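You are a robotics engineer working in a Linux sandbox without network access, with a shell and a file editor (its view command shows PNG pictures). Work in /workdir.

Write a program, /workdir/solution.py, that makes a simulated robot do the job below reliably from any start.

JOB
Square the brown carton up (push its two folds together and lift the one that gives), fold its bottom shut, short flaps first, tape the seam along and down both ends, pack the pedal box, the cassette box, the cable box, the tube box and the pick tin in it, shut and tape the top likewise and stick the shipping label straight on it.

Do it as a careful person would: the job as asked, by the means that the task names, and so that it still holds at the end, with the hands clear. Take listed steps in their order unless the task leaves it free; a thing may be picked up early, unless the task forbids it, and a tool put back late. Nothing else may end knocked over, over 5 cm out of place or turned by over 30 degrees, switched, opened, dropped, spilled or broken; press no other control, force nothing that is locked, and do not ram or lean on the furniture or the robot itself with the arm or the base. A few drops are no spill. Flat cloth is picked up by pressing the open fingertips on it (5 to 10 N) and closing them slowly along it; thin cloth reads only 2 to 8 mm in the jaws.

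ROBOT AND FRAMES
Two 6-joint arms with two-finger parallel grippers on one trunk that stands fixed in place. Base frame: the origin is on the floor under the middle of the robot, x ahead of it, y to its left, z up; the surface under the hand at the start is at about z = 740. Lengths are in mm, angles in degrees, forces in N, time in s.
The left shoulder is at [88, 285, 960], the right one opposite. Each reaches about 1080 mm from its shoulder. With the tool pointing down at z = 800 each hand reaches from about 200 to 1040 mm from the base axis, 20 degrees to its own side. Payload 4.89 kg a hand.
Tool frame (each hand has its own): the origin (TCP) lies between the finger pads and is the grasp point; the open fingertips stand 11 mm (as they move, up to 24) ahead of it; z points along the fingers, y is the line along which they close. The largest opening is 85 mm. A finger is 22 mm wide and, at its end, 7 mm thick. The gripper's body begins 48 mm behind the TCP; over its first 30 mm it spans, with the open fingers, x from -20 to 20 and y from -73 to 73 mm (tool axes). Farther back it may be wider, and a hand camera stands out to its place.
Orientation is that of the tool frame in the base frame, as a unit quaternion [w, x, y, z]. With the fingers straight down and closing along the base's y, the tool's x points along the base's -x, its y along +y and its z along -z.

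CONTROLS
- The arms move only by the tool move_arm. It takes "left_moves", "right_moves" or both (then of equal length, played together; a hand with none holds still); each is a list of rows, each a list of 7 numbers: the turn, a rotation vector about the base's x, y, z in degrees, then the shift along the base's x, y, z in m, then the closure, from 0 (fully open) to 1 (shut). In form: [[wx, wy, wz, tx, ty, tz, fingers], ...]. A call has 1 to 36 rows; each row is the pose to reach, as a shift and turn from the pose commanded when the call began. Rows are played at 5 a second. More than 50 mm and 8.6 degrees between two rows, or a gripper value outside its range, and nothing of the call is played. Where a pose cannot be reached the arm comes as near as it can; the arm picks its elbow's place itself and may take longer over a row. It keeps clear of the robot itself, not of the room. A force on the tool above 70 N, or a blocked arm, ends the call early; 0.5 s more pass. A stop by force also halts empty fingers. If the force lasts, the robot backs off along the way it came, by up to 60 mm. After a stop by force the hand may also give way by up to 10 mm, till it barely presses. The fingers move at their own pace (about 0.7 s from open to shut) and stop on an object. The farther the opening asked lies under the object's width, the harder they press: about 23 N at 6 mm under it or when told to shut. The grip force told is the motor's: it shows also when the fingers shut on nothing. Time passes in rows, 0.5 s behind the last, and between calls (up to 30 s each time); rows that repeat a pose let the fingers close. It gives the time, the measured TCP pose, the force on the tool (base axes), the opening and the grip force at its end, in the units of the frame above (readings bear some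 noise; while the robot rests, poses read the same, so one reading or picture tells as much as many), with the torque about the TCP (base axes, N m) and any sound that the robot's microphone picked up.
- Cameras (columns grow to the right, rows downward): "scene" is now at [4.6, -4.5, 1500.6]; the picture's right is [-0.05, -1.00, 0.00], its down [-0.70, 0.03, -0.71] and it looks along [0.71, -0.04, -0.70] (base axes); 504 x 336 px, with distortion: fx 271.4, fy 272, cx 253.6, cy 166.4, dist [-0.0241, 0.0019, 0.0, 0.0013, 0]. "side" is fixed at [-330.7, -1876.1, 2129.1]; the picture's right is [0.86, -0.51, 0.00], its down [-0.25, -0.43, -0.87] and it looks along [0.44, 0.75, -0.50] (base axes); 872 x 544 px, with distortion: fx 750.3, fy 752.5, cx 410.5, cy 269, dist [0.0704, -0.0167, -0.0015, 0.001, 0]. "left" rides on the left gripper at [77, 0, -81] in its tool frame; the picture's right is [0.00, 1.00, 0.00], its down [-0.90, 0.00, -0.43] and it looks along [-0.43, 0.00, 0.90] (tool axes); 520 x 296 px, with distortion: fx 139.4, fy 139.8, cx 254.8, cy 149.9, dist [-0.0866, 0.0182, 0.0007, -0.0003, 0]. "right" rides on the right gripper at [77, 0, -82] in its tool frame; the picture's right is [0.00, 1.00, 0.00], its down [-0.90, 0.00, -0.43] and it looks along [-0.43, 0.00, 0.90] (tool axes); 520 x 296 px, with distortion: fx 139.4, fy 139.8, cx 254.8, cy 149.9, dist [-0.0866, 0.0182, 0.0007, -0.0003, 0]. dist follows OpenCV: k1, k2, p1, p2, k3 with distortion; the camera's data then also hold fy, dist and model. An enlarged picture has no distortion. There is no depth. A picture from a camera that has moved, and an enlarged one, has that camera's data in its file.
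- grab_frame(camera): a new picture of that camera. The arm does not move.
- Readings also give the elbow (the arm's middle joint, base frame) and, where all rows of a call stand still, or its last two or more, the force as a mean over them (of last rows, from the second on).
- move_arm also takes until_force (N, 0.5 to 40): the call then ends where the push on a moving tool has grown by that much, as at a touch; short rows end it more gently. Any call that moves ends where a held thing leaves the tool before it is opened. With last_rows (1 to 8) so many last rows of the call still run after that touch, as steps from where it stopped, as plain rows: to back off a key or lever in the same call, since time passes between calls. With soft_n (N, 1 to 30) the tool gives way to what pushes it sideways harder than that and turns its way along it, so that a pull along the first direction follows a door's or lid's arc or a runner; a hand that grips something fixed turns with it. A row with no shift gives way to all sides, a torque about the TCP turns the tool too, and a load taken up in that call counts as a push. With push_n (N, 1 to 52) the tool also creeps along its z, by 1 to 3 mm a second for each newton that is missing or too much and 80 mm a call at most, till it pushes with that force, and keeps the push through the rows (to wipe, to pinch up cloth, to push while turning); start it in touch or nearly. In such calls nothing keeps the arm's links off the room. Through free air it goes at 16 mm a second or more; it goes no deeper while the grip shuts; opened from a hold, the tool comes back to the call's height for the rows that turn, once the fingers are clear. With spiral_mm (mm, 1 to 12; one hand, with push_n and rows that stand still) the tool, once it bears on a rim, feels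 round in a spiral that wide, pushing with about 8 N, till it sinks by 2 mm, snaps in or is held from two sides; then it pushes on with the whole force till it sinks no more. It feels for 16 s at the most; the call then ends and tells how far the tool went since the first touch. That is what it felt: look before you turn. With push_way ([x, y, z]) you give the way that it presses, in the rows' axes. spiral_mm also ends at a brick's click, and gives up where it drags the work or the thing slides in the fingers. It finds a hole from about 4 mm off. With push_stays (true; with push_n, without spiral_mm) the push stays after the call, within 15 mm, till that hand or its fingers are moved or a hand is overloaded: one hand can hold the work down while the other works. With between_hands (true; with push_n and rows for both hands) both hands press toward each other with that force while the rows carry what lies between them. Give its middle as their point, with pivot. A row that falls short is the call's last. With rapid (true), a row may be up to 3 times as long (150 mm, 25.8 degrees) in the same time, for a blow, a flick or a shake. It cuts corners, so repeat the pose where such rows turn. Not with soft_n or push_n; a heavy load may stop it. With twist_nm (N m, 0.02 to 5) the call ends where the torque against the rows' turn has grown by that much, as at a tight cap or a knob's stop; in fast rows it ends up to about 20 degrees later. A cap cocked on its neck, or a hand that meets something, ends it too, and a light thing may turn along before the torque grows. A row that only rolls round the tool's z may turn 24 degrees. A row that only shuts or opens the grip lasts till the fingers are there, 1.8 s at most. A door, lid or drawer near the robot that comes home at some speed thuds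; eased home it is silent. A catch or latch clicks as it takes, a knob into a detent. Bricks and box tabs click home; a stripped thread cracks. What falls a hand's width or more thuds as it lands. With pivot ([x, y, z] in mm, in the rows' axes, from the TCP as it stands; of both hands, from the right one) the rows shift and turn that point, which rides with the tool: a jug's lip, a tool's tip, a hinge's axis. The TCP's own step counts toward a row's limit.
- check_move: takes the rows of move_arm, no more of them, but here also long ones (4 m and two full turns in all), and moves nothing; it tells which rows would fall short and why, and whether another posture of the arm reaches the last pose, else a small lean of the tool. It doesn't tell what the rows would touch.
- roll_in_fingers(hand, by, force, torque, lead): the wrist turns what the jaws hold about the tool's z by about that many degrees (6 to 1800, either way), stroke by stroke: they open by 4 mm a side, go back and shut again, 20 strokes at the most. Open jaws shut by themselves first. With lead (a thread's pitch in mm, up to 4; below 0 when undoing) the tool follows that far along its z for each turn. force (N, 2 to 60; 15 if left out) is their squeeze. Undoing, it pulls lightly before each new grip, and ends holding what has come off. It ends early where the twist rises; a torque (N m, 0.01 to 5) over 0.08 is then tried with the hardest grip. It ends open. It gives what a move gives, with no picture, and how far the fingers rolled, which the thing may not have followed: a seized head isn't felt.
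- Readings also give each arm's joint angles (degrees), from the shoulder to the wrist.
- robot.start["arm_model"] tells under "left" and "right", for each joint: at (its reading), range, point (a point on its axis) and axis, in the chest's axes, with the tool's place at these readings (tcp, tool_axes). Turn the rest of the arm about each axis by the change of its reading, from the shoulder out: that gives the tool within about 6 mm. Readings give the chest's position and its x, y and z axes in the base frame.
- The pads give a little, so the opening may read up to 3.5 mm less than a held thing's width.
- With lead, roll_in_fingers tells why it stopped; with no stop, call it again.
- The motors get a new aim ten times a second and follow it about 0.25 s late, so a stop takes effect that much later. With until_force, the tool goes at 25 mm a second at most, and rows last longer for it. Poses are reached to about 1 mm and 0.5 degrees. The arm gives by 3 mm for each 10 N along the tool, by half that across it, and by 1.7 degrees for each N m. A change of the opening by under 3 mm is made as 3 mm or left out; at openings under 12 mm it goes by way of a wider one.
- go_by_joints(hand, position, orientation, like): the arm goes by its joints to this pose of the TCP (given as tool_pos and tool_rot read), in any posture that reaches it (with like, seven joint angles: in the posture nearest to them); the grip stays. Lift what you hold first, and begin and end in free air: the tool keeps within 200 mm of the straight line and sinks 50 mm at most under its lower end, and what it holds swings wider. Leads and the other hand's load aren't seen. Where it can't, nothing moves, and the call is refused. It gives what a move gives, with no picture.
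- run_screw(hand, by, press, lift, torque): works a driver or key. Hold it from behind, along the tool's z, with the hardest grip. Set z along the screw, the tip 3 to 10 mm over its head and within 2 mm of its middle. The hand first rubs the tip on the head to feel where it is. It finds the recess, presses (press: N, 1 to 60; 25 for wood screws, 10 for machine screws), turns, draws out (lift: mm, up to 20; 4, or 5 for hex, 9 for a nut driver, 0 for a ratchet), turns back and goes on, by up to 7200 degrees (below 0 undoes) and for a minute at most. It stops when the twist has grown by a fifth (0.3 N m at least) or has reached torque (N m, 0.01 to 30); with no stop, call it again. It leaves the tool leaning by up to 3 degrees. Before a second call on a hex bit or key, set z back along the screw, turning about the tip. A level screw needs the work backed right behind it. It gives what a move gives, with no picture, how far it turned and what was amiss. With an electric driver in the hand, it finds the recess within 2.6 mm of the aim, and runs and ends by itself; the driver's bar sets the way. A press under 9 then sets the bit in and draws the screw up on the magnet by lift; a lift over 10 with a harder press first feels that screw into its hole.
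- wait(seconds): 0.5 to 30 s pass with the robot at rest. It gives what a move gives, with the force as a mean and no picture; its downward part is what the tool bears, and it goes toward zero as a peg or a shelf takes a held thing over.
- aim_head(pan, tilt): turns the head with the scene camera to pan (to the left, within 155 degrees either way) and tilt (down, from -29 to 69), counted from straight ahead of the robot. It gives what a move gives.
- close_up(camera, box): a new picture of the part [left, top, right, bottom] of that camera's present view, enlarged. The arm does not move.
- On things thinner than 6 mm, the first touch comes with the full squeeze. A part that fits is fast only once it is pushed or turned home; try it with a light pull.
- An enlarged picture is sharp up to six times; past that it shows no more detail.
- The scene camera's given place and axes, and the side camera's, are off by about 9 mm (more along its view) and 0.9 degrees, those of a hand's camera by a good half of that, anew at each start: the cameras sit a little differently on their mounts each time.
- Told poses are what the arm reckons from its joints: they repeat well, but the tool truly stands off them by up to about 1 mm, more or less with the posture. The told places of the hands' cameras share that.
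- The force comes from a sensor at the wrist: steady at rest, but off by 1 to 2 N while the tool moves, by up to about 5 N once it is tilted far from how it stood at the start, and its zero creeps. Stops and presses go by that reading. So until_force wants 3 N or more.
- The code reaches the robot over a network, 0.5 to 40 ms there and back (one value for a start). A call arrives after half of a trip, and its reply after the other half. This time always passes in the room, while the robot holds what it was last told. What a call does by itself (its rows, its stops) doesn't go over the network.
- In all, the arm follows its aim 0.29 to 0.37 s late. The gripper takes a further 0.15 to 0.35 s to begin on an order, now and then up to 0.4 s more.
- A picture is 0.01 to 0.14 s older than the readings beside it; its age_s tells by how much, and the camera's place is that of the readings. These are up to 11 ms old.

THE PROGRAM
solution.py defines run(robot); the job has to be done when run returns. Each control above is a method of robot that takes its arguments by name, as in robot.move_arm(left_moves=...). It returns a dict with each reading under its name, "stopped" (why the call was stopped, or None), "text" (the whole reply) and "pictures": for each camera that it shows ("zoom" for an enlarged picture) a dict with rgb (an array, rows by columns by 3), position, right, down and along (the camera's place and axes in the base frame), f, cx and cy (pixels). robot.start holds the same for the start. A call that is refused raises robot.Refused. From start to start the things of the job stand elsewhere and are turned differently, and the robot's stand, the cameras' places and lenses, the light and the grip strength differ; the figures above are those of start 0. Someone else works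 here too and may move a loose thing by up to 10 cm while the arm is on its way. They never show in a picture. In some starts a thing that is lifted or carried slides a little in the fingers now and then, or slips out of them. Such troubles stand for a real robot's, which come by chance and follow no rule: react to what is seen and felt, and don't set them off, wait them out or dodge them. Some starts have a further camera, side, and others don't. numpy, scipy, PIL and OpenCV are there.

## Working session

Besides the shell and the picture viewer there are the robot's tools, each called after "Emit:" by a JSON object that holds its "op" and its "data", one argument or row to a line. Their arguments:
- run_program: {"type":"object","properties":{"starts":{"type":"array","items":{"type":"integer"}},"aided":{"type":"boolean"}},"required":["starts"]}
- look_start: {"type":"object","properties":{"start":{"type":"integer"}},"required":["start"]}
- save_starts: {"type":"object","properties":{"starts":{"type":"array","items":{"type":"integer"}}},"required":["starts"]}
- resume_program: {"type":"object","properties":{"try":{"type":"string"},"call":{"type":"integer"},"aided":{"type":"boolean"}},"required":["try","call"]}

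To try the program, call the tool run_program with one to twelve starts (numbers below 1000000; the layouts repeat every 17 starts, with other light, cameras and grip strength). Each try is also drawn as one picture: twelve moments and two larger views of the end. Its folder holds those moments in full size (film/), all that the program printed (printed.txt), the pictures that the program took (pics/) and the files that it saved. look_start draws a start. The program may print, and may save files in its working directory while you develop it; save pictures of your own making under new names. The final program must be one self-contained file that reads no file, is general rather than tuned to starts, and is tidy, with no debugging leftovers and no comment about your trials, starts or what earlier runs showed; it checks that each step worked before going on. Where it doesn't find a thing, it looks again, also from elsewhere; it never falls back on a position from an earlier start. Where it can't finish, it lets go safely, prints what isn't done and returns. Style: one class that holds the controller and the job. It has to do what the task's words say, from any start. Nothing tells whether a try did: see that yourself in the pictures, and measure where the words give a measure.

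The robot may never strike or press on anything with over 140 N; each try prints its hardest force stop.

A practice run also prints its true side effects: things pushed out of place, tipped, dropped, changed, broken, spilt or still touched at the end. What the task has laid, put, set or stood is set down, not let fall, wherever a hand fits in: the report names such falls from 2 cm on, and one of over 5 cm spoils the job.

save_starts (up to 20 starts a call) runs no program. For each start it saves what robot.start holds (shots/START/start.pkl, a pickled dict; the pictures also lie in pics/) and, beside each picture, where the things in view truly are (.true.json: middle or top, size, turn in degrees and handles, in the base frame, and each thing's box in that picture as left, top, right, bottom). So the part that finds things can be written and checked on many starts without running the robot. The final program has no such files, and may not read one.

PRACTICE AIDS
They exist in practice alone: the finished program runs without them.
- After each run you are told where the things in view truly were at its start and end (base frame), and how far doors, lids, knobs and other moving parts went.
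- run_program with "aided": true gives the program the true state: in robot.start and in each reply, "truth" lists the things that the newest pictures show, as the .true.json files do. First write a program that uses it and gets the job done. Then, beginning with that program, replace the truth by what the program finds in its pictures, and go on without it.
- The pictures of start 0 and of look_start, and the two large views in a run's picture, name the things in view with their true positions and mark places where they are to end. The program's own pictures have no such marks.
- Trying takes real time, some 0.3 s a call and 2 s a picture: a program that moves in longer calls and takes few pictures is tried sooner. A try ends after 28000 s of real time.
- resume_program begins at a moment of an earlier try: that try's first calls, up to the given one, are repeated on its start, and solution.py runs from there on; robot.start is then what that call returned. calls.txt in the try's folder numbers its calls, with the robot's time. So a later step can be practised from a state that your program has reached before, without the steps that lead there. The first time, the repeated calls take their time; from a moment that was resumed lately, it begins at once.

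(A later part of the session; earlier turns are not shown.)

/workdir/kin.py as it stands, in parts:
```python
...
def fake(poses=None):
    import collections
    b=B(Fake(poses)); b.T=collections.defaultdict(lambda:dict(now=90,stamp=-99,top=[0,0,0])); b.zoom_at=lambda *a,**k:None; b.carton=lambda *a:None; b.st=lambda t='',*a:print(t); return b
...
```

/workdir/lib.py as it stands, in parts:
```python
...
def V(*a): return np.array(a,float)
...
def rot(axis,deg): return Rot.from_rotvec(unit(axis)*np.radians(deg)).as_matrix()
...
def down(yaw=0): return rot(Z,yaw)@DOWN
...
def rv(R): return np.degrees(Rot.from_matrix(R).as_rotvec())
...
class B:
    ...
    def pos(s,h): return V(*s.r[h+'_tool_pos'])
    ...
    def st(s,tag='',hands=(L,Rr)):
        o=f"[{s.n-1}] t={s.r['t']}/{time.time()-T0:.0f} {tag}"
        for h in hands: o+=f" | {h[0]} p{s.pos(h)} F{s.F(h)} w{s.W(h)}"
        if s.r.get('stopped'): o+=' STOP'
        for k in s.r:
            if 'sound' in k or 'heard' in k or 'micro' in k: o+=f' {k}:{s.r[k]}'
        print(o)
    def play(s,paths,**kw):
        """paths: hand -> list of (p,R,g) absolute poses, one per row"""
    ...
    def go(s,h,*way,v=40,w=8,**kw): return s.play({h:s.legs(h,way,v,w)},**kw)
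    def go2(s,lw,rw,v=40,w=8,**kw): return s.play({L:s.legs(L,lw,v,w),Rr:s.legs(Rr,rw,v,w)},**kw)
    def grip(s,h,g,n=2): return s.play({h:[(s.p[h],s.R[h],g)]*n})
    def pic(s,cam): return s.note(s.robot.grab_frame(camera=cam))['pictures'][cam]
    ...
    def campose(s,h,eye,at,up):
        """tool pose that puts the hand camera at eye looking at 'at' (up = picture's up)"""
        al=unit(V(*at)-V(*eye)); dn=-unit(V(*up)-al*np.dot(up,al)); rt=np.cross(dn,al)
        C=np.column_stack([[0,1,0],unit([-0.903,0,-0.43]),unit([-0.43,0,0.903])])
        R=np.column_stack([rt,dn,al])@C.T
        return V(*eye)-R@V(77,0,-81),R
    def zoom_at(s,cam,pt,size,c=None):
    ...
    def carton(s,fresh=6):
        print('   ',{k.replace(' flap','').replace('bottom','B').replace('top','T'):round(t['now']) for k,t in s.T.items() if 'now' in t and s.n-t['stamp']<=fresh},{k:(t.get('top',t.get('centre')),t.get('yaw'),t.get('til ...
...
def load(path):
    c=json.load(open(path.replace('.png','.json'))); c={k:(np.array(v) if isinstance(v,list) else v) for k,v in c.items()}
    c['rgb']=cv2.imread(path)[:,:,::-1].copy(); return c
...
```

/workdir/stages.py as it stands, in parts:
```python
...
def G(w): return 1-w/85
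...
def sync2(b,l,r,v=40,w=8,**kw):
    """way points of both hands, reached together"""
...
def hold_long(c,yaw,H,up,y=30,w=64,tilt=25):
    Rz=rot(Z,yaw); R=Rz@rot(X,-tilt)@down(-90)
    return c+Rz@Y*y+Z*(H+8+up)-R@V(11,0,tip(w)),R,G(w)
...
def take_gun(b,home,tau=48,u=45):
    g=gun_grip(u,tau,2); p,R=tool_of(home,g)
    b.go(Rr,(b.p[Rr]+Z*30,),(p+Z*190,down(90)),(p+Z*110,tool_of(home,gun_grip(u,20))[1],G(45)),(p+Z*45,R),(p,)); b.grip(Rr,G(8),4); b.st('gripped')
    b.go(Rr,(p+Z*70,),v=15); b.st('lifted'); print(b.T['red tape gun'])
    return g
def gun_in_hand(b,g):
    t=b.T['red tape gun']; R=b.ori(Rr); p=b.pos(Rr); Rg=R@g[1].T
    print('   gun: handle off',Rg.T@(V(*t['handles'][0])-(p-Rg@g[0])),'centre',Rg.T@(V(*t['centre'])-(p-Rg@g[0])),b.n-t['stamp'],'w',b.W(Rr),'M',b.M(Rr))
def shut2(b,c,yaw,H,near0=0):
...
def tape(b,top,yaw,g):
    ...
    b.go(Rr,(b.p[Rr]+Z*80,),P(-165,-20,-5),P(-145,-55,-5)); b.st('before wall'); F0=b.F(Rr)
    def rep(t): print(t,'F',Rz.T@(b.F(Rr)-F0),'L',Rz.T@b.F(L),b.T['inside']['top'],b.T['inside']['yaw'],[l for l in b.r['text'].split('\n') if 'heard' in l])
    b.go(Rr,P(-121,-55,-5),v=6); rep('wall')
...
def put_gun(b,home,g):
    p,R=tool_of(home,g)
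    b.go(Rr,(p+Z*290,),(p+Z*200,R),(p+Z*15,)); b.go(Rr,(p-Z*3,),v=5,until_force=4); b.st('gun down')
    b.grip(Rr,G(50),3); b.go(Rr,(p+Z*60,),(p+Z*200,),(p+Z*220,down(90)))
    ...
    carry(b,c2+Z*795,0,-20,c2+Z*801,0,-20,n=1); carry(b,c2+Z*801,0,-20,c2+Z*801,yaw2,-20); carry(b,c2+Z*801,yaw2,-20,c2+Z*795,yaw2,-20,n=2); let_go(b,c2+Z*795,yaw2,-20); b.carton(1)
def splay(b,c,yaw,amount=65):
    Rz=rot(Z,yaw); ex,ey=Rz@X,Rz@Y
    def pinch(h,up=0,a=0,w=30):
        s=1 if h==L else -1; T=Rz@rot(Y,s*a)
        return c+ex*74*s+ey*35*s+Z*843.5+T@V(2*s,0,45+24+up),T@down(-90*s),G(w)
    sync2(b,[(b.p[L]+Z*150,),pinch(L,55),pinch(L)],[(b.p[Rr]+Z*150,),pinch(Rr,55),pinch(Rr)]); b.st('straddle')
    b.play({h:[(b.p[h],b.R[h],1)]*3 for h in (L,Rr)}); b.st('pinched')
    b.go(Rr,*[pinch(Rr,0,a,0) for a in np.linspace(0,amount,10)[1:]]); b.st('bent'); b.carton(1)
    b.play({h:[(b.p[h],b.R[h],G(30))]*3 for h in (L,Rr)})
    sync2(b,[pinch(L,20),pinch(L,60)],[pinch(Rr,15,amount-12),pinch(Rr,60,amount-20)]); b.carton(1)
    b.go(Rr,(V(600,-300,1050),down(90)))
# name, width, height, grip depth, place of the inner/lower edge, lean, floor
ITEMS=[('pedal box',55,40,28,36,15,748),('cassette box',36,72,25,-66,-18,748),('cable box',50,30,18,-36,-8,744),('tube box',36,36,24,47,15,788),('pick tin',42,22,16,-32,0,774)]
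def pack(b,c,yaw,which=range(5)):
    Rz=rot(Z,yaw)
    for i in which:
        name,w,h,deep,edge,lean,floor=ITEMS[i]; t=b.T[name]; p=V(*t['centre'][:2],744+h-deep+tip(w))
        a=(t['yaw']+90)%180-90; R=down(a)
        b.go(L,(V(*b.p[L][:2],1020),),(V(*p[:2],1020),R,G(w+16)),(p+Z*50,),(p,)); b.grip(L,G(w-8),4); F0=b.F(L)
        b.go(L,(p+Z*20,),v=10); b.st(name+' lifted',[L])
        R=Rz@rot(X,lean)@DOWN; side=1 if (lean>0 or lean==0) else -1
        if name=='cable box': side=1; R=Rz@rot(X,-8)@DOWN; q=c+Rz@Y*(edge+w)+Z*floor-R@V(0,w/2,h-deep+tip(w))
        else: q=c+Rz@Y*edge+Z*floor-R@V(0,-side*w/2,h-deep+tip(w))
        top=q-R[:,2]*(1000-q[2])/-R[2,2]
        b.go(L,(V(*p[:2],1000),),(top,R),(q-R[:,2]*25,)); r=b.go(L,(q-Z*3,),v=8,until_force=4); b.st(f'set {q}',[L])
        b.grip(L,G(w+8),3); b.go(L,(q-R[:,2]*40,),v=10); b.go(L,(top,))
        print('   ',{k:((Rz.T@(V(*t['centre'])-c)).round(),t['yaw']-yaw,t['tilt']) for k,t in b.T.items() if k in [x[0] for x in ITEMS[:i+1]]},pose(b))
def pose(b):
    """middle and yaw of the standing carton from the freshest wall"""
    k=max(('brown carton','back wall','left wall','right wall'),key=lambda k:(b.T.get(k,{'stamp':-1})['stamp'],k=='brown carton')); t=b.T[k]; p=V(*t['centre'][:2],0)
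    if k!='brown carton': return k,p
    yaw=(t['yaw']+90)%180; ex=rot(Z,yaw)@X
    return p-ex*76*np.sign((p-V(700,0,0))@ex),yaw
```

View /workdir/start0/pics/000_scene.png

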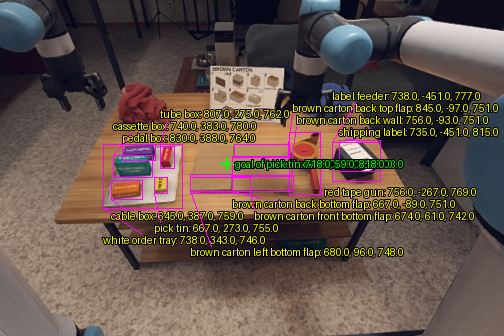

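View /workdir/start0/pics/000_side.png

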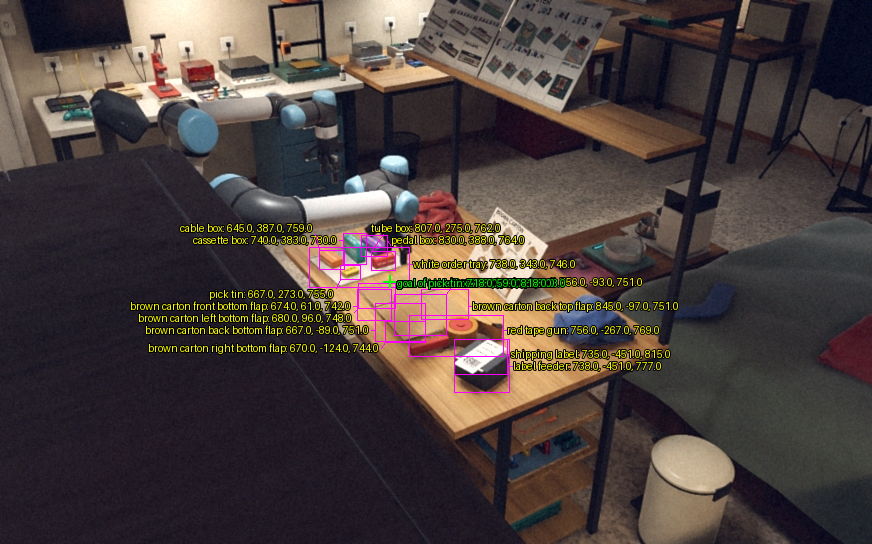

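```bash
cd /workdir && head -30 runs/039_start0/printed.txt | cut -c1-400; sed -n 80,92p runs/039_start0/calls.txt | cut -c1-200
```

```text
[1] t=199.7/51 straddle | l p[723.7  83.6 912.6] F[ 0.2 -0.3  0.7] w30.1 | r p[680.3 -78.4 912.9] F[ 0.7 -0.1  0.5] w29.6
[2] t=201.6/53 pinched | l p[723.9  83.7 912.3] F[0.7 0.6 0.4] w3.5 | r p[680.2 -78.8 912.1] F[ 0.  -0.4  0.7] w3.5
[3] t=204.0/56 bent | l p[724.   83.7 913.1] F[0.4 1.1 2.9] w3.5 | r p[ 640.  -126.5  873.1] F[-0.5 -3.5  3.5] w3.5
    {'left wall': 90, 'right wall': 90, 'left T': 0, 'right T': 0, 'back B': 90, 'front B': 90, 'back wall': 90, 'front T': 0, 'back T': -64} {'brown carton': ([751.0, 62.0, 793.0], -40.0, 90)}
    {'left wall': 90, 'right wall': 90, 'left T': 0, 'right T': 0, 'left B': 90, 'back B': 90, 'back wall': 90, 'front T': -1, 'back T': -30} {'brown carton': ([756.0, 22.0, 794.0], -51.0, 90)}
(array([696.9, -25.8,   0. ]), 39.0)
[10] t=217.9/68 pedal box lifted | l p[829.6 387.8 795.7] F[ 0.6  0.  -2. ] w54.7
[12] t=225.6/75 set [660.5  37.9 786.2] | l p[663.5  35.2 800.6] F[ 0.4  0.7 -0.8] w55.2 STOP
    {'pedal box': (array([  1.,  55., 768.]), -2.0, 1)} (array([691.8, -13.9,   0. ]), 40.0)
[18] t=238.8/85 cassette box lifted | l p[740.  382.6 833.4] F[ 0.4 -0.3 -1.7] w35.5
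[20] t=246.4/93 set [749.1 -36.5 820.3] | l p[744.6 -32.6 837.7] F[ 1.  -0.4 -0.6] w35.5 STOP
    {'pedal box': (array([  9.,  43., 768.]), 9.0, 1), 'cassette box': (array([ 22., -76., 783.]), 3.0, 1)} (array([718.2,  -6.9,   0. ]), 52.0)
[26] t=260.0/104 cable box lifted | l p[645.1 387.2 797.1] F[ 0.5  0.  -0.8] w49.3
[28] t=268.1/112 set [706.7  -0.9 780.3] | l p[705.9   0.3 813.1] F[-0.4 -0.5  0.7] w53.6 STOP
    {'pedal box': (array([ 10.,  42., 767.]), 10.0, 0), 'cassette box': (array([ 22., -76., 783.]), 3.0, 0), 'cable box': (array([ -2., -28., 769.]), 1.0, 90)} (array([717.2,  -6.9,   0. ]), 52.0)
[34] t=279.1/120 tube box lifted | l p[807.2 274.7 799.3] F[ 1.2  0.2 -0.7] w35.5
[36] t=285.3/127 set [659.6  38.5 826.6] | l p[660.2  37.4 828.2] F[ 1.7 -0.2 -0.2] w35.5 STOP
    {'pedal box': (array([ 10.,  49., 767.]), 9.0, 0), 'cassette box': (array([ 19., -70., 783.]), 2.0, 0), 'cable box': (array([ -3., -22., 769.]), 0.0, 90), 'tube box': (array([ -1.,  66., 806.]), 0.0, 0)} (array([712.2,  -4.1,   0. ]), 51.0)
[42] t=297.1/136 pick tin lifted | l p[666.9 273.4 792.8] F[ 0.9  0.1 -1.1] w41.9
[44] t=302.8/141 set [710.4  -4.1 802.4] | l p[710.5  -4.3 823.1] F[0.7 0.2 0.7] w41.9 STOP
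    {'pedal box': (array([ 10.,  49., 767.]), 9.0, 0), 'cassette box': (array([ 19., -70., 783.]), 2.0, 0), 'cable box': (array([ -3., -22., 769.]), 0.0, 90), 'tube box': (array([ -1.,  66., 806.]), 0.0, 0), 'pick tin': (array([ -1., -11., 805.]), 0.0, 0)} (array([712.2,  -4.1,   0. ]), 51.0)
    {'left wall': 90, 'right wall': 90, 'left T': -1, 'right T': 0, 'left B': 90, 'back B': 90, 'front B': 90, 'back wall': 90, 'front T': -1, 'back T': -29, 'right B': 90} {'brown carton': ([760.0, 55.0, 792.0], -39.0, 90), 'inside': ([712.0, -5.0, 748.0], -39.0, None)}
80 191.4 s move_arm
81 193.7 s move_arm
82 194.8 s move_arm
83 196.8 s move_arm
84 199.7 s move_arm
85 201.6 s move_arm
86 204.0 s move_arm
87 205.9 s move_arm
88 207.4 s move_arm
89 209.9 s move_arm
90 209.9 s close_up
91 214.2 s move_arm
92 216.9 s move_arm
```

```bash
cd /workdir && python3 - <<'E'
import re
s=open('stages.py').read()
old=s[s.index("    b.play({h:[(b.p[h],b.R[h],G(30))]*3 for h in (L,Rr)})\n    sync2(b,[pinch(L,20)"):s.index("# name, width")]
new='''    b.go(Rr,*[pinch(Rr,0,a,0) for a in np.linspace(amount,amount/2,5)[1:]]); b.st('eased'); b.carton(1)
    b.grip(Rr,G(30),3); b.go(Rr,pinch(Rr,65,amount/2)); b.st('right off'); b.carton(1)
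    b.grip(L,G(30),3); b.go2([pinch(L,65)],[(V(600,-300,1050),down(90))]); b.carton(1)
'''
s=s.replace(old,new)
s=s.replace("def splay(b,c,yaw,amount=65)","def splay(b,c,yaw,amount=75)")
s=s.replace("q=c+Rz@Y*(edge+w)+Z*floor","q=c+Rz@X*12+Rz@Y*(edge+w)+Z*floor").replace("else: q=c+Rz@Y*edge","else: q=c+Rz@X*6+Rz@Y*edge")
open('stages.py','w').write(s)
E
```

```text
(no output)
```

Emit:
{"op": "resume_program", "data": {
  "try": "038_start0",
  "call": 83,
  "aided": true
}}

```text
start 0: the program ran to its end; ended at 316 s after 51 calls; force stops 0; side effects: cable box was let fall 3 cm into its place; picture: runs/040_start0/film.png
truly, at the start (base frame, mm): pedal box middle [830.0, 388.0, 764.0], turned -84.0 degrees; brown carton inside top [718.0, 59.0, 818.0], turned -93.0 degrees; cassette box middle [740.0, 383.0, 780.0], turned -89.0 degrees; cable box middle [645.0, 387.0, 759.0], turned -83.0 degrees; tube box middle [807.0, 275.0, 762.0], turned 1.0 degrees; pick tin middle [667.0, 273.0, 755.0], turned 7.0 degrees; shipping label middle [735.0, -451.0, 815.0], turned -74.0 degrees; brown carton right bottom flap middle [670.0, -124.0, 744.0], turned to -0.0 degrees (shut 90.0, open 0.0); brown carton back bottom flap middle [667.0, -89.0, 751.0], turned to 0.0 degrees (shut 90.0, open 0.0); red tape gun middle [756.0, -267.0, 769.0], turned -5.0 degrees; brown carton back wall middle [756.0, -93.0, 751.0], turned to 178.0 degrees (shut 90.0, open 0.0); white order tray middle [738.0, 343.0, 746.0], turned -87.0 degrees; brown carton back top flap middle [845.0, -97.0, 751.0], turned to 0.0 degrees (shut 90.0, open 0.0); brown carton front bottom flap middle [674.0, 61.0, 742.0], turned to 0.0 degrees (shut 90.0, open 0.0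); label feeder middle [738.0, -451.0, 777.0], turned -74.0 degrees; brown carton left bottom flap middle [680.0, 96.0, 748.0], turned to 0.0 degrees (shut 90.0, open 0.0)
truly, at the end (base frame, mm): brown carton middle [751.0, 61.0, 792.0], turned -40.0 degrees; pedal box middle [660.0, 46.0, 767.0], turned 50.0 degrees; brown carton inside top [701.0, 2.0, 748.0], turned -40.0 degrees; cassette box middle [770.0, -45.0, 784.0], turned 50.0 degrees; cable box middle [715.0, 7.0, 759.0], turned 47.0 degrees; tube box middle [657.0, 48.0, 806.0], turned 50.0 degrees; pick tin middle [714.0, 0.0, 785.0], turned 50.0 degrees; shipping label middle [735.0, -451.0, 815.0], turned -74.0 degrees; brown carton back top flap middle [638.0, -73.0, 875.0], turned to -35.5 degrees (shut 90.0, open 0.0); white order tray middle [738.0, 343.0, 746.0], turned -87.0 degrees; brown carton left top flap middle [616.0, 75.0, 878.0], turned to 0.0 degrees (shut 90.0, open 0.0); brown carton front top flap middle [751.0, 61.0, 881.0], turned to 0.2 degrees (shut 90.0, open 0.0); red tape gun middle [757.0, -268.0, 769.0], turned -6.0 degrees; label feeder middle [738.0, -451.0, 777.0], turned -74.0 degrees; brown carton right top flap middle [787.0, -69.0, 878.0], turned to 0.1 degrees (shut 90.0, open 0.0); brown carton back wall middle [652.0, -57.0, 793.0], turned to 90.2 degrees (shut 90.0, open 0.0)
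truly, parts that move: brown carton right bottom flap turns from 90 (shut) to 0 (open) degrees: -0 at the start, -0 to 89.7 on the way, 89.7 at the end; brown carton back bottom flap turns from 90 (shut) to 0 (open) degrees: 0 at the start, 0 to 89.6 on the way, 89.6 at the end; brown carton back wall turns from 90 (shut) to 0 (open) degrees: 178 at the start, 90.1 to 178 on the way, 90.2 at the end; brown carton back top flap turns from 90 (shut) to 0 (open) degrees: 0 at the start, -73.9 to 1.3 on the way, -35.5 at the end; brown carton front bottom flap turns from 90 (shut) to 0 (open) degrees: 0 at the start, 0 to 89.7 on the way, 89.6 at the end; brown carton left bottom flap turns from 90 (shut) to 0 (open) degrees: 0 at the start, 0 to 89.7 on the way, 89.7 at the end; brown carton left wall turns from 90 (shut) to 0 (open) degrees: 89.9 at the start, 89.8 to 89.9 on the way, 89.8 at the end; brown carton right wall turns from 90 (shut) to 0 (open) degrees: 89.9 at the start, 89.8 to 89.9 on the way, 89.8 at the end
ft T': 0, 'right T': 0, 'right B': 90, 'front B': 90, 'back wall': 90, 'back T': -36, 'front T': 0} {'brown carton': ([751.0, 61.0, 793.0], -40.0, 90)}
    {'left wall': 90, 'right wall': 90, 'left T': 0, 'right T': 0, 'right B': 90, 'front B': 90, 'back wall': 90, 'back T': -36, 'front T': 0} {'brown carton': ([750.0, 61.0, 793.0], -40.0, 90)}
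(array([701.1,   2.8,   0. ]), 50.0)
[12] t=222.3/34 pedal box lifted | l p[829.7 388.4 795.4] F[ 0.2  0.3 -2.1] w55.2
[14] t=230.6/42 set [664.3  42.5 786.2] | l p[664.3  42.1 785.5] F[ 0.8  0.8 -1.3] w55.2 STOP
    {'pedal box': (array([  6.,  58., 768.]), 0.0, 1)} (array([702.1,   2.8,   0. ]), 50.0)
[20] t=244.1/52 cassette box lifted | l p[740.1 383.2 833.4] F[ 0.1  0.4 -1.6] w35.5
[22] t=252.6/61 set [752.9 -31.9 820.3] | l p[752.6 -31.4 820. ] F[0.7 0.3 0.6] w35.5 STOP
    {'pedal box': (array([  6.,  58., 768.]), 0.0, 1), 'cassette box': (array([  7., -83., 784.]), 0.0, 0)} (array([702.1,   2.8,   0. ]), 50.0)
[28] t=266.8/73 cable box lifted | l p[645.2 387.4 797.2] F[ 0.5  0.1 -0.9] w49.6
[30] t=274.0/81 set [714.4   8.2 780.3] | l p[711.7  10.4 807.3] F[0.6 0.8 0.8] w49.6 STOP
    {'pedal box': (array([  6.,  60., 768.]), 0.0, 0), 'cassette box': (array([  7., -83., 784.]), 0.0, 0), 'cable box': (array([ 11.,  -7., 759.]), -3.0, 0)} (array([702.1,   2.8,   0. ]), 50.0)
[36] t=285.0/92 tube box lifted | l p[806.8 275.6 798.3] F[ 0.6  0.  -1. ] w35.5
[38] t=291.2/103 set [663.5  43.1 826.6] | l p[663.9  43.1 825.1] F[0.9 0.3 1.3] w35.5 STOP
    {'pedal box': (array([  6.,  60., 767.]), 0.0, 1), 'cassette box': (array([  7., -83., 784.]), 0.0, 0), 'cable box': (array([ 11.,  -7., 759.]), -3.0, 0), 'tube box': (array([  6.,  63., 806.]), 0.0, 1)} (array([702.1,   2.8,   0. ]), 50.0)
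[44] t=303.2/121 pick tin lifted | l p[666.8 273.  792.8] F[ 0.5  0.4 -0.6] w41.9
[46] t=309.4/133 set [714.3   0.5 802.4] | l p[714.1   0.2 802.5] F[ 0.4 -0.3  0.9] w41.9 STOP
    {'pedal box': (array([  6.,  60., 767.]), 0.0, 0), 'cassette box': (array([  7., -83., 784.]), 0.0, 0), 'cable box': (array([ 11.,  -7., 759.]), -3.0, 0), 'tube box': (array([  6.,  63., 806.]), 0.0, 0), 'pick tin': (array([  5., -11., 785.]), 0.0, 0)} (array([702.1,   2.8,   0. ]), 50.0)
    {'left wall': 90, 'right wall': 90, 'left T': 0, 'right T': 0, 'right B': 90, 'front B': 90, 'back wall': 90, 'back T': -36, 'front T': 0, 'left B': 90, 'back B': 90} {'brown carton': ([751.0, 61.0, 792.0], -40.0, 90), 'inside': ([701.0, 2.0, 748.0], -40.0, None)}
```

```bash
cd /workdir && python3 - <<'E'
s=open('stages.py').read()
s=s.replace("""('cable box',50,30,18,-36,-8,744),('tube box',36,36,24,47,15,788),('pick tin',42,22,16,-32,0,774)]""","""('cable box',50,30,18,42,15,788),('tube box',36,36,14,-31,0,744),('pick tin',42,22,16,-34,0,780)]""")
i=s.index("        if name=='cable box'"); j=s.index("else: q=c+Rz@X*6")
s=s[:i]+"        "+s[j+6:].replace("Rz@X*6","Rz@X*(6 if lean else 12)",1)
open('stages.py','w').write(s)
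E
cat > solution.py <<'E'
import sys; sys.path.insert(0,'/workdir')
from stages import *
def run(robot,b=None):
    if b is None: b=B(robot)
    b.cams=pickle.load(open('/workdir/shots/0/start.pkl','rb'))['pictures']
    for t in json.load(open('/workdir/shots/0/pics/000_scene.true.json'))['things']:
        if 'carton' not in t['name'] and t['name'] not in b.T: b.T[t['name']]=dict(t,stamp=0)
    c,yaw=V(702,3,0),50
    splay(b,c,yaw)
    pack(b,c,yaw); b.zoom_at('scene',c+Z*850,450)
    c,yaw=pose(b)
    e=rot(Z,yaw)@Y
    b.go2([(c+e*170+Z*980,rot(Z,yaw)@rot(X,-40)@down(-90),G(40))],[(c-e*150+Z*980,rot(Z,yaw)@down(90),G(40))]); b.st('READY')
    shut2(b,c,yaw,839.5,-40); b.zoom_at('scene',c+Z*850,450); print(pose(b),b.T['inside'])
E
sed -n '/^def pack/,/^def pose/p' stages.py; cat > /tmp/t.py <<'E'
import sys; sys.path.insert(0,'/workdir')
from stages import *; from kin import *
c,yaw=V(702,3,0),50; e=rot(Z,yaw)@Y
b=fake({L:[(V(700,50,1000),down(50))],Rr:[(V(600,-300,1050),down(90))]})
b.go2([(c+e*170+Z*980,rot(Z,yaw)@rot(X,-40)@down(-90),G(40))],[(c-e*150+Z*980,rot(Z,yaw)@down(90),G(40))])
shut2(b,c,yaw,839.5,-40)
E
python3 /tmp/t.py
```

```text
def pack(b,c,yaw,which=range(5)):
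    Rz=rot(Z,yaw)
    for i in which:
        name,w,h,deep,edge,lean,floor=ITEMS[i]; t=b.T[name]; p=V(*t['centre'][:2],744+h-deep+tip(w))
        a=(t['yaw']+90)%180-90; R=down(a)
        b.go(L,(V(*b.p[L][:2],1020),),(V(*p[:2],1020),R,G(w+16)),(p+Z*50,),(p,)); b.grip(L,G(w-8),4); F0=b.F(L)
        b.go(L,(p+Z*20,),v=10); b.st(name+' lifted',[L])
        R=Rz@rot(X,lean)@DOWN; side=1 if (lean>0 or lean==0) else -1
        q=c+Rz@X*(6 if lean else 12)+Rz@Y*edge+Z*floor-R@V(0,-side*w/2,h-deep+tip(w))
        top=q-R[:,2]*(1000-q[2])/-R[2,2]
        b.go(L,(V(*p[:2],1000),),(top,R),(q-R[:,2]*25,)); r=b.go(L,(q-Z*3,),v=8,until_force=4); b.st(f'set {q}',[L])
        b.grip(L,G(w+8),3); b.go(L,(q-R[:,2]*40,),v=10); b.go(L,(top,))
        print('   ',{k:((Rz.T@(V(*t['centre'])-c)).round(),t['yaw']-yaw,t['tilt']) for k,t in b.T.items() if k in [x[0] for x in ITEMS[:i+1]]},pose(b))
def pose(b):
crease
pivot
long1
   FAKE call 8 | gap 5 parts (6, 6, 0) arm 278
B presses
long2
left holds
held
```

Emit:
{"op": "resume_program", "data": {
  "try": "038_start0",
  "call": 83,
  "aided": true
}}

```text
start 0: the program crashed; ended at 354 s after 61 calls; force stops 0; side effects: wj carton back top is still touched; wj carton front top is still touched; picture: runs/041_start0/film.png
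truly, at the start (base frame, mm): pedal box middle [830.0, 388.0, 764.0], turned -84.0 degrees; brown carton inside top [718.0, 59.0, 818.0], turned -93.0 degrees; cassette box middle [740.0, 383.0, 780.0], turned -89.0 degrees; cable box middle [645.0, 387.0, 759.0], turned -83.0 degrees; tube box middle [807.0, 275.0, 762.0], turned 1.0 degrees; pick tin middle [667.0, 273.0, 755.0], turned 7.0 degrees; shipping label middle [735.0, -451.0, 815.0], turned -74.0 degrees; brown carton right bottom flap middle [670.0, -124.0, 744.0], turned to -0.0 degrees (shut 90.0, open 0.0); brown carton back bottom flap middle [667.0, -89.0, 751.0], turned to 0.0 degrees (shut 90.0, open 0.0); red tape gun middle [756.0, -267.0, 769.0], turned -5.0 degrees; brown carton back wall middle [756.0, -93.0, 751.0], turned to 178.0 degrees (shut 90.0, open 0.0); white order tray middle [738.0, 343.0, 746.0], turned -87.0 degrees; brown carton back top flap middle [845.0, -97.0, 751.0], turned to 0.0 degrees (shut 90.0, open 0.0); brown carton front bottom flap middle [674.0, 61.0, 742.0], turned to 0.0 degrees (shut 90.0, open 0.0); label feeder middle [738.0, -451.0, 777.0], turned -74.0 degrees; brown carton left bottom flap middle [680.0, 96.0, 748.0], turned to 0.0 degrees (shut 90.0, open 0.0)
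truly, at the end (base frame, mm): brown carton middle [750.0, 61.0, 792.0], turned -40.0 degrees; pedal box middle [661.0, 45.0, 767.0], turned 50.0 degrees; cassette box middle [769.0, -46.0, 783.0], turned 50.0 degrees; tube box middle [719.0, 3.0, 762.0], turned 50.0 degrees; pick tin middle [719.0, 4.0, 791.0], turned 50.0 degrees; shipping label middle [735.0, -451.0, 815.0], turned -74.0 degrees; brown carton left top flap middle [645.0, 49.0, 840.0], turned to 89.6 degrees (shut 90.0, open 0.0); brown carton front top flap middle [726.0, 32.0, 844.0], turned to 88.8 degrees (shut 90.0, open 0.0); brown carton back top flap middle [676.0, -28.0, 844.0], turned to 89.3 degrees (shut 90.0, open 0.0); brown carton left wall middle [615.0, 74.0, 793.0], turned to 89.8 degrees (shut 90.0, open 0.0); brown carton back wall middle [652.0, -57.0, 793.0], turned to 90.2 degrees (shut 90.0, open 0.0); brown carton right top flap middle [758.0, -45.0, 840.0], turned to 89.6 degrees (shut 90.0, open 0.0); brown carton right wall middle [787.0, -70.0, 793.0], turned to 89.8 degrees (shut 90.0, open 0.0); red tape gun middle [757.0, -268.0, 769.0], turned -6.0 degrees; label feeder middle [738.0, -451.0, 777.0], turned -74.0 degrees; white order tray middle [738.0, 343.0, 746.0], turned -87.0 degrees
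truly, parts that move: brown carton right bottom flap turns from 90 (shut) to 0 (open) degrees: -0 at the start, -0 to 89.7 on the way, 89.7 at the end; brown carton back bottom flap turns from 90 (shut) to 0 (open) degrees: 0 at the start, 0 to 0 on the way, 0 at the end; brown carton back wall turns from 90 (shut) to 0 (open) degrees: 178 at the start, 90.1 to 178 on the way, 90.2 at the end; brown carton back top flap turns from 90 (shut) to 0 (open) degrees: 0 at the start, -73.9 to 90 on the way, 89.3 at the end; brown carton front bottom flap turns from 90 (shut) to 0 (open) degrees: 0 at the start, 0 to 89.8 on the way, 89.8 at the end; brown carton left bottom flap turns from 90 (shut) to 0 (open) degrees: 0 at the start, 0 to 0 on the way, 0 at the end; brown carton left wall turns from 90 (shut) to 0 (open) degrees: 89.9 at the start, 89.8 to 89.9 on the way, 89.8 at the end; brown carton right wall turns from 90 (shut) to 0 (open) degrees: 89.9 at the start, 89.8 to 89.9 on the way, 89.8 at the end
90, 'back wall': 90, 'back T': -36, 'front T': 0} {'brown carton': ([750.0, 61.0, 793.0], -40.0, 90)}
    {'left wall': 90, 'right wall': 90, 'left T': 49, 'right T': 48, 'right B': 90, 'front B': 90, 'back wall': 90, 'back T': -36, 'front T': 0} {'brown carton': ([750.0, 61.0, 792.0], -40.0, 90)}
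[54] t=330.7/177 pivot | l p[650.7  52.4 855.5] F[ 2.  -2.6  2.1] w0.0 | r p[681.4 -23.5 848.1] F[0.1 0.1 3.3] w85.6
    {'left wall': 90, 'right wall': 90, 'left T': 99, 'right T': 93, 'right B': 90, 'front B': 90, 'back wall': 90, 'back T': -36, 'front T': 0} {'brown carton': ([750.0, 61.0, 793.0], -40.0, 90)}
[56] t=338.9/190 long1 | l p[674.2  54.5 873.8] F[3.8 0.3 4.5] w0.0 | r p[681.3 -23.4 843.5] F[-0.1 -1.1  5.1] w85.1
    {'left wall': 90, 'right wall': 90, 'left T': 97, 'right T': 97, 'right B': 90, 'front B': 90, 'back wall': 90, 'back T': -36, 'front T': 86} {'brown carton': ([750.0, 61.0, 793.0], -40.0, 90)}
[57] t=343.0/195 B presses | l p[674.   54.5 869.1] F[ 2.4  0.2 10.2] w0.0 | r p[ 652.2 -103.   916.1] F[ 1.3 -1.4  1.4] w36.5
    {'left wall': 90, 'right wall': 90, 'left T': 90, 'right T': 90, 'right B': 90, 'front B': 90, 'back wall': 90, 'back T': -35, 'front T': 90} {'brown carton': ([750.0, 61.0, 793.0], -40.0, 90)}
[58] t=349.9/204 long2 | l p[674.   54.5 869. ] F[2.4 0.1 9.8] w0.0 | r p[725.4 -15.6 871.8] F[ 1.7 -1.2  6. ] w36.8
    {'left wall': 90, 'right wall': 90, 'left T': 90, 'right T': 90, 'right B': 90, 'front B': 90, 'back wall': 90, 'back T': 88, 'front T': 90} {'brown carton': ([750.0, 61.0, 793.0], -40.0, 90)}
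[59] t=351.9/207 left holds | l p[671.3  28.7 869.9] F[ 0.4 -0.3  5.4] w40.0 | r p[725.3 -15.9 870.5] F[ 2.  -1.5  3.9] w36.5
[60] t=353.6/209 held | l p[671.4  28.9 870.4] F[0.3 0.6 6.5] w40.0 | r p[ 658.8 -157.5  919.8] F[ 1.4 -1.2  1.3] w36.5
    {'left wall': 90, 'right wall': 90, 'left T': 90, 'right T': 90, 'right B': 90, 'front B': 90, 'back wall': 90, 'back T': 89, 'front T': 89} {'brown carton': ([750.0, 61.0, 792.0], -40.0, 90)}
Traceback (most recent call last):
  File "solution.py", line 14, in run
    shut2(b,c,yaw,839.5,-40); b.zoom_at('scene',c+Z*850,450); print(pose(b),b.T['inside'])
                                                                            ~~~^^^^^^^^^^
KeyError: 'inside'
```

```bash
cd /workdir && grep -n "set \[\|pedal box':" runs/041_start0/printed.txt | cut -c1-330 | tail -7; tail -2 runs/041_start0/calls.txt
sed -i "s/def rep(t): print(t,'F',Rz.T@(b.F(Rr)-F0),'L',Rz.T@b.F(L),b.T\['inside'\]\['top'\],b.T\['inside'\]\['yaw'\],/def rep(t): print(t,'F',Rz.T@(b.F(Rr)-F0),'L',Rz.T@b.F(L),pose(b),/" stages.py
cat > solution.py <<'E'
import sys; sys.path.insert(0,'/workdir')
from stages import *
def run(robot,b=None):
    if b is None: b=B(robot)
    b.cams=pickle.load(open('/workdir/shots/0/start.pkl','rb'))['pictures']
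    b.g[L]=G(40)
    c,yaw=V(701.5,2.8,0),50; H=839.5
    b.p[L],b.R[L],_=hold_long(c,yaw,H,-5,40,40)
    home=(V(662,-276,769),rot(Z,-6)); print(b.T.get('red tape gun'))
    g=take_gun(b,home); gun_in_hand(b,g)
    tape(b,c+Z*(H+8),yaw,g)
    b.go(L,(b.p[L]+Z*40,),(V(700,300,1000),down(0)))
    put_gun(b,home,g); b.zoom_at('scene',c+Z*850,450); b.zoom_at('side',c+Z*850,450); b.carton()
    lab=V(735,-451,815); u=rot(Z,16)@X
    for eye in (lab-u*200+Z*60, lab-u*100+rot(Z,16)@Y*130+Z*40+Z*40):
        p,R=b.campose(Rr,eye,lab-u*70,Z)
        print(p,robot.check_move(right_moves=[[*map(float,rv(R@b.R[Rr].T)),*map(float,(p-b.p[Rr])/1000),0]])['text'][:300])
    b.zoom_at('scene',lab,260); b.zoom_at('side',lab,260)
E
```

```text
15:    {'pedal box': (array([  6.,  58., 768.]), 0.0, 1), 'cassette box': (array([  6., -83., 784.]), 0.0, 0)} (array([702.1,   2.8,   0. ]), 50.0)
17:[29] t=274.5/127 set [661.8  44.6 826.5] | l p[662.   44.  826.2] F[0.6 0.7 1.3] w49.3 STOP
18:    {'pedal box': (array([  6.,  58., 767.]), 0.0, 1), 'cassette box': (array([  6., -83., 784.]), 0.0, 0), 'cable box': (array([  6.,  63., 803.]), 0.0, 1)} (array([702.1,   2.8,   0. ]), 50.0)
20:[37] t=292.9/144 set [719.7   3.8 789.2] | l p[719.7   3.8 789.2] F[0.9 0.2 1.5] w35.5 STOP
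21:    {'pedal box': (array([  6.,  58., 767.]), 0.0, 0), 'cassette box': (array([  6., -83., 784.]), 0.0, 0), 'cable box': (array([  7.,  67., 803.]), 0.0, 0), 'tube box': (array([ 12., -12., 762.]), 0.0, 0)} (array([702.1,   2.8,   0. ]), 50.0)
23:[45] t=311.2/159 set [719.7   3.8 808.4] | l p[720.    4.  807.9] F[ 0.4 -0.1  0.6] w41.9 STOP
24:    {'pedal box': (array([  6.,  58., 767.]), 0.0, 0), 'cassette box': (array([  6., -83., 784.]), 0.0, 0), 'cable box': (array([  7.,  67., 803.]), 0.0, 0), 'tube box': (array([ 12., -12., 762.]), 0.0, 0), 'pick tin': (array([ 12., -13., 791.]), 0.0, 0)} (array([702.1,   2.8,   0. ]), 50.0)
143 353.6 s move_arm
144 353.6 s close_up
```

Emit:
{"op": "resume_program", "data": {
  "try": "041_start0",
  "call": 144,
  "aided": true
}}

```text
start 0: the program ran to its end; ended at 415 s after 27 calls; force stops 0; side effects: none; picture: runs/042_start0/film.png
truly, at the start (base frame, mm): pedal box middle [830.0, 388.0, 764.0], turned -84.0 degrees; brown carton inside top [718.0, 59.0, 818.0], turned -93.0 degrees; cassette box middle [740.0, 383.0, 780.0], turned -89.0 degrees; cable box middle [645.0, 387.0, 759.0], turned -83.0 degrees; tube box middle [807.0, 275.0, 762.0], turned 1.0 degrees; pick tin middle [667.0, 273.0, 755.0], turned 7.0 degrees; shipping label middle [735.0, -451.0, 815.0], turned -74.0 degrees; brown carton right bottom flap middle [670.0, -124.0, 744.0], turned to -0.0 degrees (shut 90.0, open 0.0); brown carton back bottom flap middle [667.0, -89.0, 751.0], turned to 0.0 degrees (shut 90.0, open 0.0); red tape gun middle [756.0, -267.0, 769.0], turned -5.0 degrees; brown carton back wall middle [756.0, -93.0, 751.0], turned to 178.0 degrees (shut 90.0, open 0.0); white order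 tray middle [738.0, 343.0, 746.0], turned -87.0 degrees; brown carton back top flap middle [845.0, -97.0, 751.0], turned to 0.0 degrees (shut 90.0, open 0.0); brown carton front bottom flap middle [674.0, 61.0, 742.0], turned to 0.0 degrees (shut 90.0, open 0.0); label feeder middle [738.0, -451.0, 777.0], turned -74.0 degrees; brown carton left bottom flap middle [680.0, 96.0, 748.0], turned to 0.0 degrees (shut 90.0, open 0.0)
truly, at the end (base frame, mm): brown carton middle [852.0, -312.0, 742.0], turned 10.0 degrees; pedal box middle [790.0, -347.0, 798.0], turned 77.0 degrees; brown carton inside top [860.0, -356.0, 818.0], turned 10.0 degrees; cassette box middle [944.0, -304.0, 799.0], turned 77.0 degrees; tube box middle [871.0, -340.0, 786.0], turned 77.0 degrees; pick tin middle [838.0, -319.0, 773.0], turned 77.0 degrees; shipping label middle [740.0, -458.0, 815.0], turned -78.0 degrees; brown carton back top flap middle [837.0, -224.0, 898.0], turned to -4.5 degrees (shut 90.0, open 0.0); brown carton back wall middle [852.0, -312.0, 895.0], turned to 90.2 degrees (shut 90.0, open 0.0); brown carton left wall middle [742.0, -331.0, 819.0], turned to 89.8 degrees (shut 90.0, open 0.0); brown carton left top flap middle [768.0, -267.0, 819.0], turned to 73.1 degrees (shut 90.0, open 0.0); brown carton left bottom flap middle [788.0, -370.0, 819.0], turned to 89.7 degrees (shut 90.0, open 0.0); brown carton back bottom flap middle [861.0, -362.0, 857.0], turned to 89.9 degrees (shut 90.0, open 0.0); red tape gun middle [767.0, -205.0, 772.0], turned -1.0 degrees; white order tray middle [738.0, 343.0, 746.0], turned -87.0 degrees; brown carton front bottom flap middle [861.0, -362.0, 780.0], turned to 89.9 degrees (shut 90.0, open 0.0)
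truly, parts that move: brown carton right bottom flap turns from 90 (shut) to 0 (open) degrees: -0 at the start, -0 to 89.7 on the way, 89.7 at the end; brown carton back bottom flap turns from 90 (shut) to 0 (open) degrees: 0 at the start, 0 to 89.9 on the way, 89.9 at the end; brown carton back wall turns from 90 (shut) to 0 (open) degrees: 178 at the start, 90.1 to 178 on the way, 90.2 at the end; brown carton back top flap turns from 90 (shut) to 0 (open) degrees: 0 at the start, -73.9 to 87.7 on the way, -4.5 at the end; brown carton front bottom flap turns from 90 (shut) to 0 (open) degrees: 0 at the start, 0 to 89.9 on the way, 89.9 at the end; brown carton left bottom flap turns from 90 (shut) to 0 (open) degrees: 0 at the start, 0 to 89.7 on the way, 89.7 at the end; brown carton left wall turns from 90 (shut) to 0 (open) degrees: 89.9 at the start, 89.8 to 89.9 on the way, 89.8 at the end; brown carton right wall turns from 90 (shut) to 0 (open) degrees: 89.9 at the start, 89.8 to 89.9 on the way, 89.8 at the end
None
[2] t=360.9/158 gripped | l p[674.5  26.  878.4] F[-0.1 -1.   5. ] w40.8 | r p[ 706.6 -280.4  771.2] F[-2.3  1.5  1. ] w22.1
[3] t=362.6/160 lifted | l p[674.5  25.9 878.4] F[-0.4 -0.6  5.3] w40.8 | r p[ 706.7 -280.2  840.7] F[-0.9  1.1 -5.3] w22.1
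{'name': 'red tape gun', 'centre': [757.0, -269.0, 838.0], 'size': [307.0, 125.0, 58.0], 'yaw': -6.0, 'tilt': 0, 'foot_top_z': [808.0, 868.0], 'handles': [[662.0, -276.0, 839.0]], 'stamp': 3}
   gun: handle off [ 0.1 -0.6  0.2] centre [93.8 16.5 -0.6] 1 w 22.1 M [-0.1  0.1 -0.1]
[4] t=367.9/170 before wall | l p[674.5  25.9 878.4] F[-1.1 -0.7  5.6] w40.8 | r p[ 848.7 -123.5  976.3] F[ 0.8 -0.7 -3.2] w22.1
wall F [-0.4 -3.3 -0.8] L [-0.9  0.4  5.4] (array([701.1,   2.8,   0. ]), 50.0) ['heard: rip']
top F [ 0.5 -8.6 -0.3] L [-1.   3.5  5.4] (array([686.3,   9.3,   0. ]), 45.0) []
side hold F [ 0.3 -2.5  5.9] L [-0.7 -3.2 11.1] (array([669.6,  27.1,   0. ]), 41.0) []
end F [1.5 0.5 0.9] L [-0.2 -2.7  9.8] (array([669.6,  27.1,   0. ]), 41.0) ['heard: snap']
down F [5.1 0.3 8.7] L [-0.2 -2.3 10.1] (array([668.6,  27.1,   0. ]), 41.0) []
48 F [ 4.3 -0.1  7.4] L [ 0.1 -2.4  9.9] (array([668.6,  27.1,   0. ]), 41.0) []
45 F [ 4.5 -2.5  5.7] L [-0.2 -2.8  9.8] (array([668.6,  27.1,   0. ]), 41.0) []
42 F [ 4.7 -3.4  5.1] L [-0.1 -2.3  9.7] (array([668.6,  27.1,   0. ]), 41.0) []
39 F [ 4.2 -2.4  4.4] L [ 0.2 -2.3  9.7] (array([668.6,  27.1,   0. ]), 41.0) []
36 F [ 2.8 -1.2  7. ] L [ 0.4 -2.4  9.6] (array([668.6,  27.1,   0. ]), 41.0) []
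off F [-0.2 -2.4  3. ] L [-0.1 -2.7  0.4] (array([639.1,  41.2,   0. ]), 38.0) []
[19] t=408.4/246 gun down | l p[ 703.3  297.2 1008. ] F[0.1 0.6 0.3] w0.0 | r p[ 708.  -275.2  800.1] F[-2.2  3.3 -2.6] w23.7 STOP
    {'left T': 73, 'front T': 0, 'back T': -4, 'left wall': 90, 'right T': 56, 'back wall': 90, 'front B': 90} {'brown carton': ([852.0, -312.0, 742.0], 10.0, 0), 'inside': ([860.0, -356.0, 818.0], 10.0, None)}
[ 621.5 -483.5  799. ] right hand would fall short: row 1 (row 1: joint 4, 6 at its end (1 is at the shoulder); short by 40.0 mm and 18.0 degrees; another posture of the arm reaches the last pose)
[ 638.6 -417.7  810.6] right hand would fall short: row 1 (row 1: the arm would meet the robot's body; short by 42.0 mm and 16.0 degrees; no clear posture reaches the last pose from here; it does with the tool turned by [1.0, -1.0, 15.0] degrees about the base axes)
```

```bash
cd /workdir && ls runs/042_start0/film; cat runs/042_start0/calls.txt | sed -n 143,175p | tr '\n' ';'; head -5 runs/042_start0/printed.txt | cut -c1-200
```

```text
00_195s.png
01_206s.png
02_231s.png
03_243s.png
04_257s.png
05_272s.png
06_309s.png
07_328s.png
08_350s.png
09_369s.png
10_411s.png
11_415s.png
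143 353.4 s move_arm;144 353.4 s close_up;145 359.1 s move_arm;146 360.9 s move_arm;147 362.6 s move_arm;148 367.9 s move_arm;149 369.3 s move_arm;150 373.8 s move_arm;151 378.0 s move_arm;152 379.7 s move_arm;153 385.0 s move_arm;154 390.0 s move_arm;155 391.3 s move_arm;156 392.3 s move_arm;157 393.4 s move_arm;158 394.4 s move_arm;159 395.5 s move_arm;160 397.0 s move_arm;161 400.2 s move_arm;162 407.5 s move_arm;163 408.4 s move_arm;164 410.6 s move_arm;165 414.8 s move_arm;166 414.9 s close_up;167 414.9 s close_up;168 414.9 s check_move;169 414.9 s check_move;170 415.0 s close_up;171 415.0 s close_up;None
[2] t=360.9/158 gripped | l p[674.5  26.  878.4] F[-0.1 -1.   5. ] w40.8 | r p[ 706.6 -280.4  771.2] F[-2.3  1.5  1. ] w22.1
[3] t=362.6/160 lifted | l p[674.5  25.9 878.4] F[-0.4 -0.6  5.3] w40.8 | r p[ 706.7 -280.2  840.7] F[-0.9  1.1 -5.3] w22.1
{'name': 'red tape gun', 'centre': [757.0, -269.0, 838.0], 'size': [307.0, 125.0, 58.0], 'yaw': -6.0, 'tilt': 0, 'foot_top_z': [808.0, 868.0], 'handles': [[662.0, -276.0, 839.0]], 'stamp': 3}
   gun: handle off [ 0.1 -0.6  0.2] centre [93.8 16.5 -0.6] 1 w 22.1 M [-0.1  0.1 -0.1]
```

View /workdir/runs/042_start0/film.png

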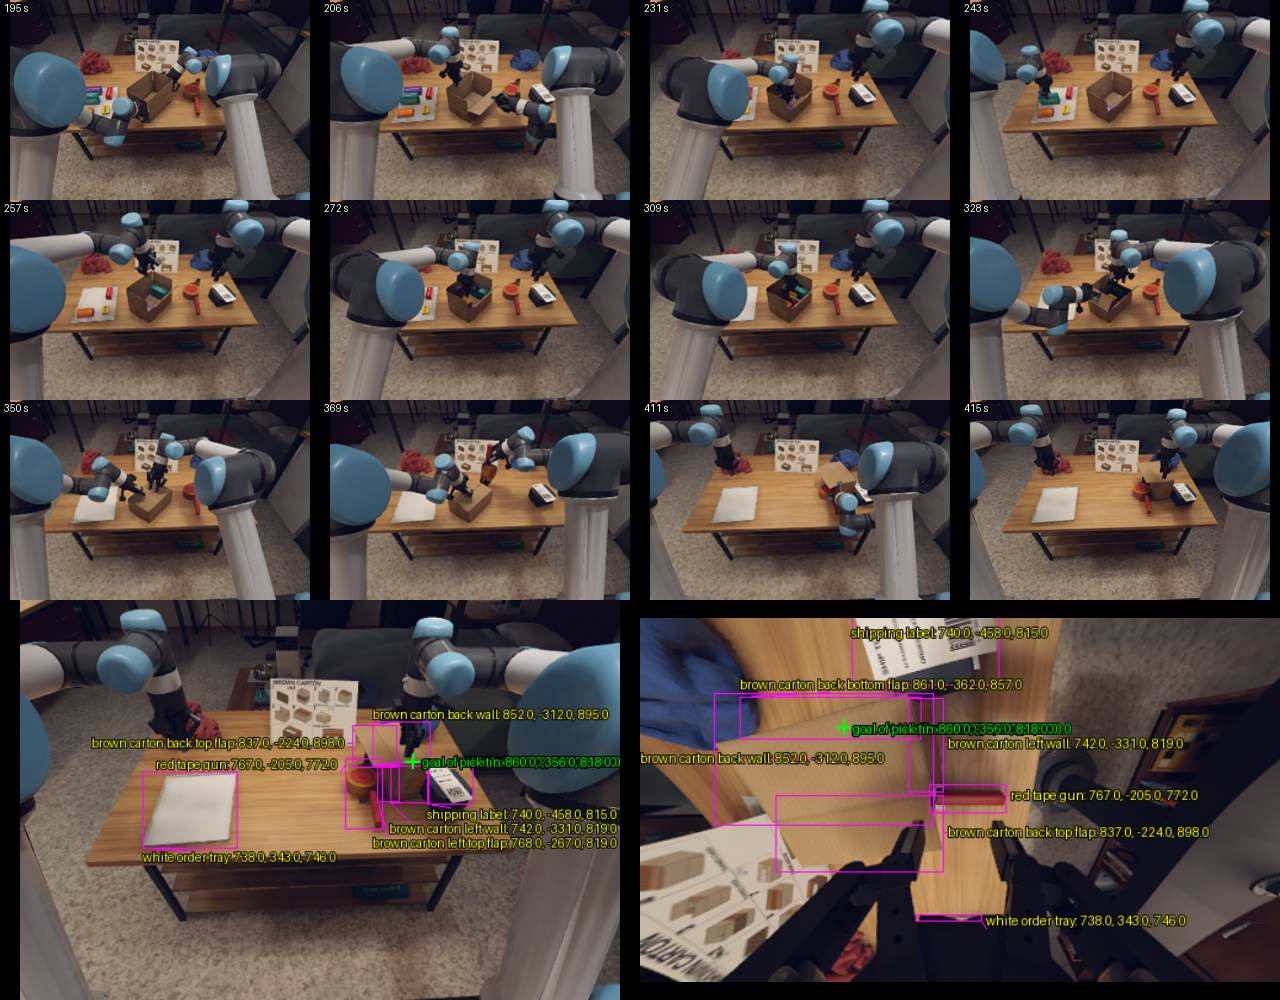

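```bash
cd /workdir
cat > solution.py <<'E'
import sys; sys.path.insert(0,'/workdir')
from stages import *
def run(robot,b=None):
    if b is None: b=B(robot)
    b.cams=pickle.load(open('/workdir/shots/0/start.pkl','rb'))['pictures']
    b.g[L]=G(40); b.pic('scene'); b.carton(); print(pose(b))
    c,yaw=pose(b); H=839.5
    b.go(L,hold_long(c,yaw,H,-5,40,40),v=5); b.st('hold'); b.carton(1)
    home=(V(662,-276,769),rot(Z,-6))
    g=take_gun(b,home); gun_in_hand(b,g); b.zoom_at(Rr,b.pos(Rr)+V(185,-45,0),150)
    tape(b,c+Z*(H+8),yaw,g); b.zoom_at('scene',c+Z*850,450); b.zoom_at('side',c+Z*850,450); b.carton()
E
```

```text
(no output)
```

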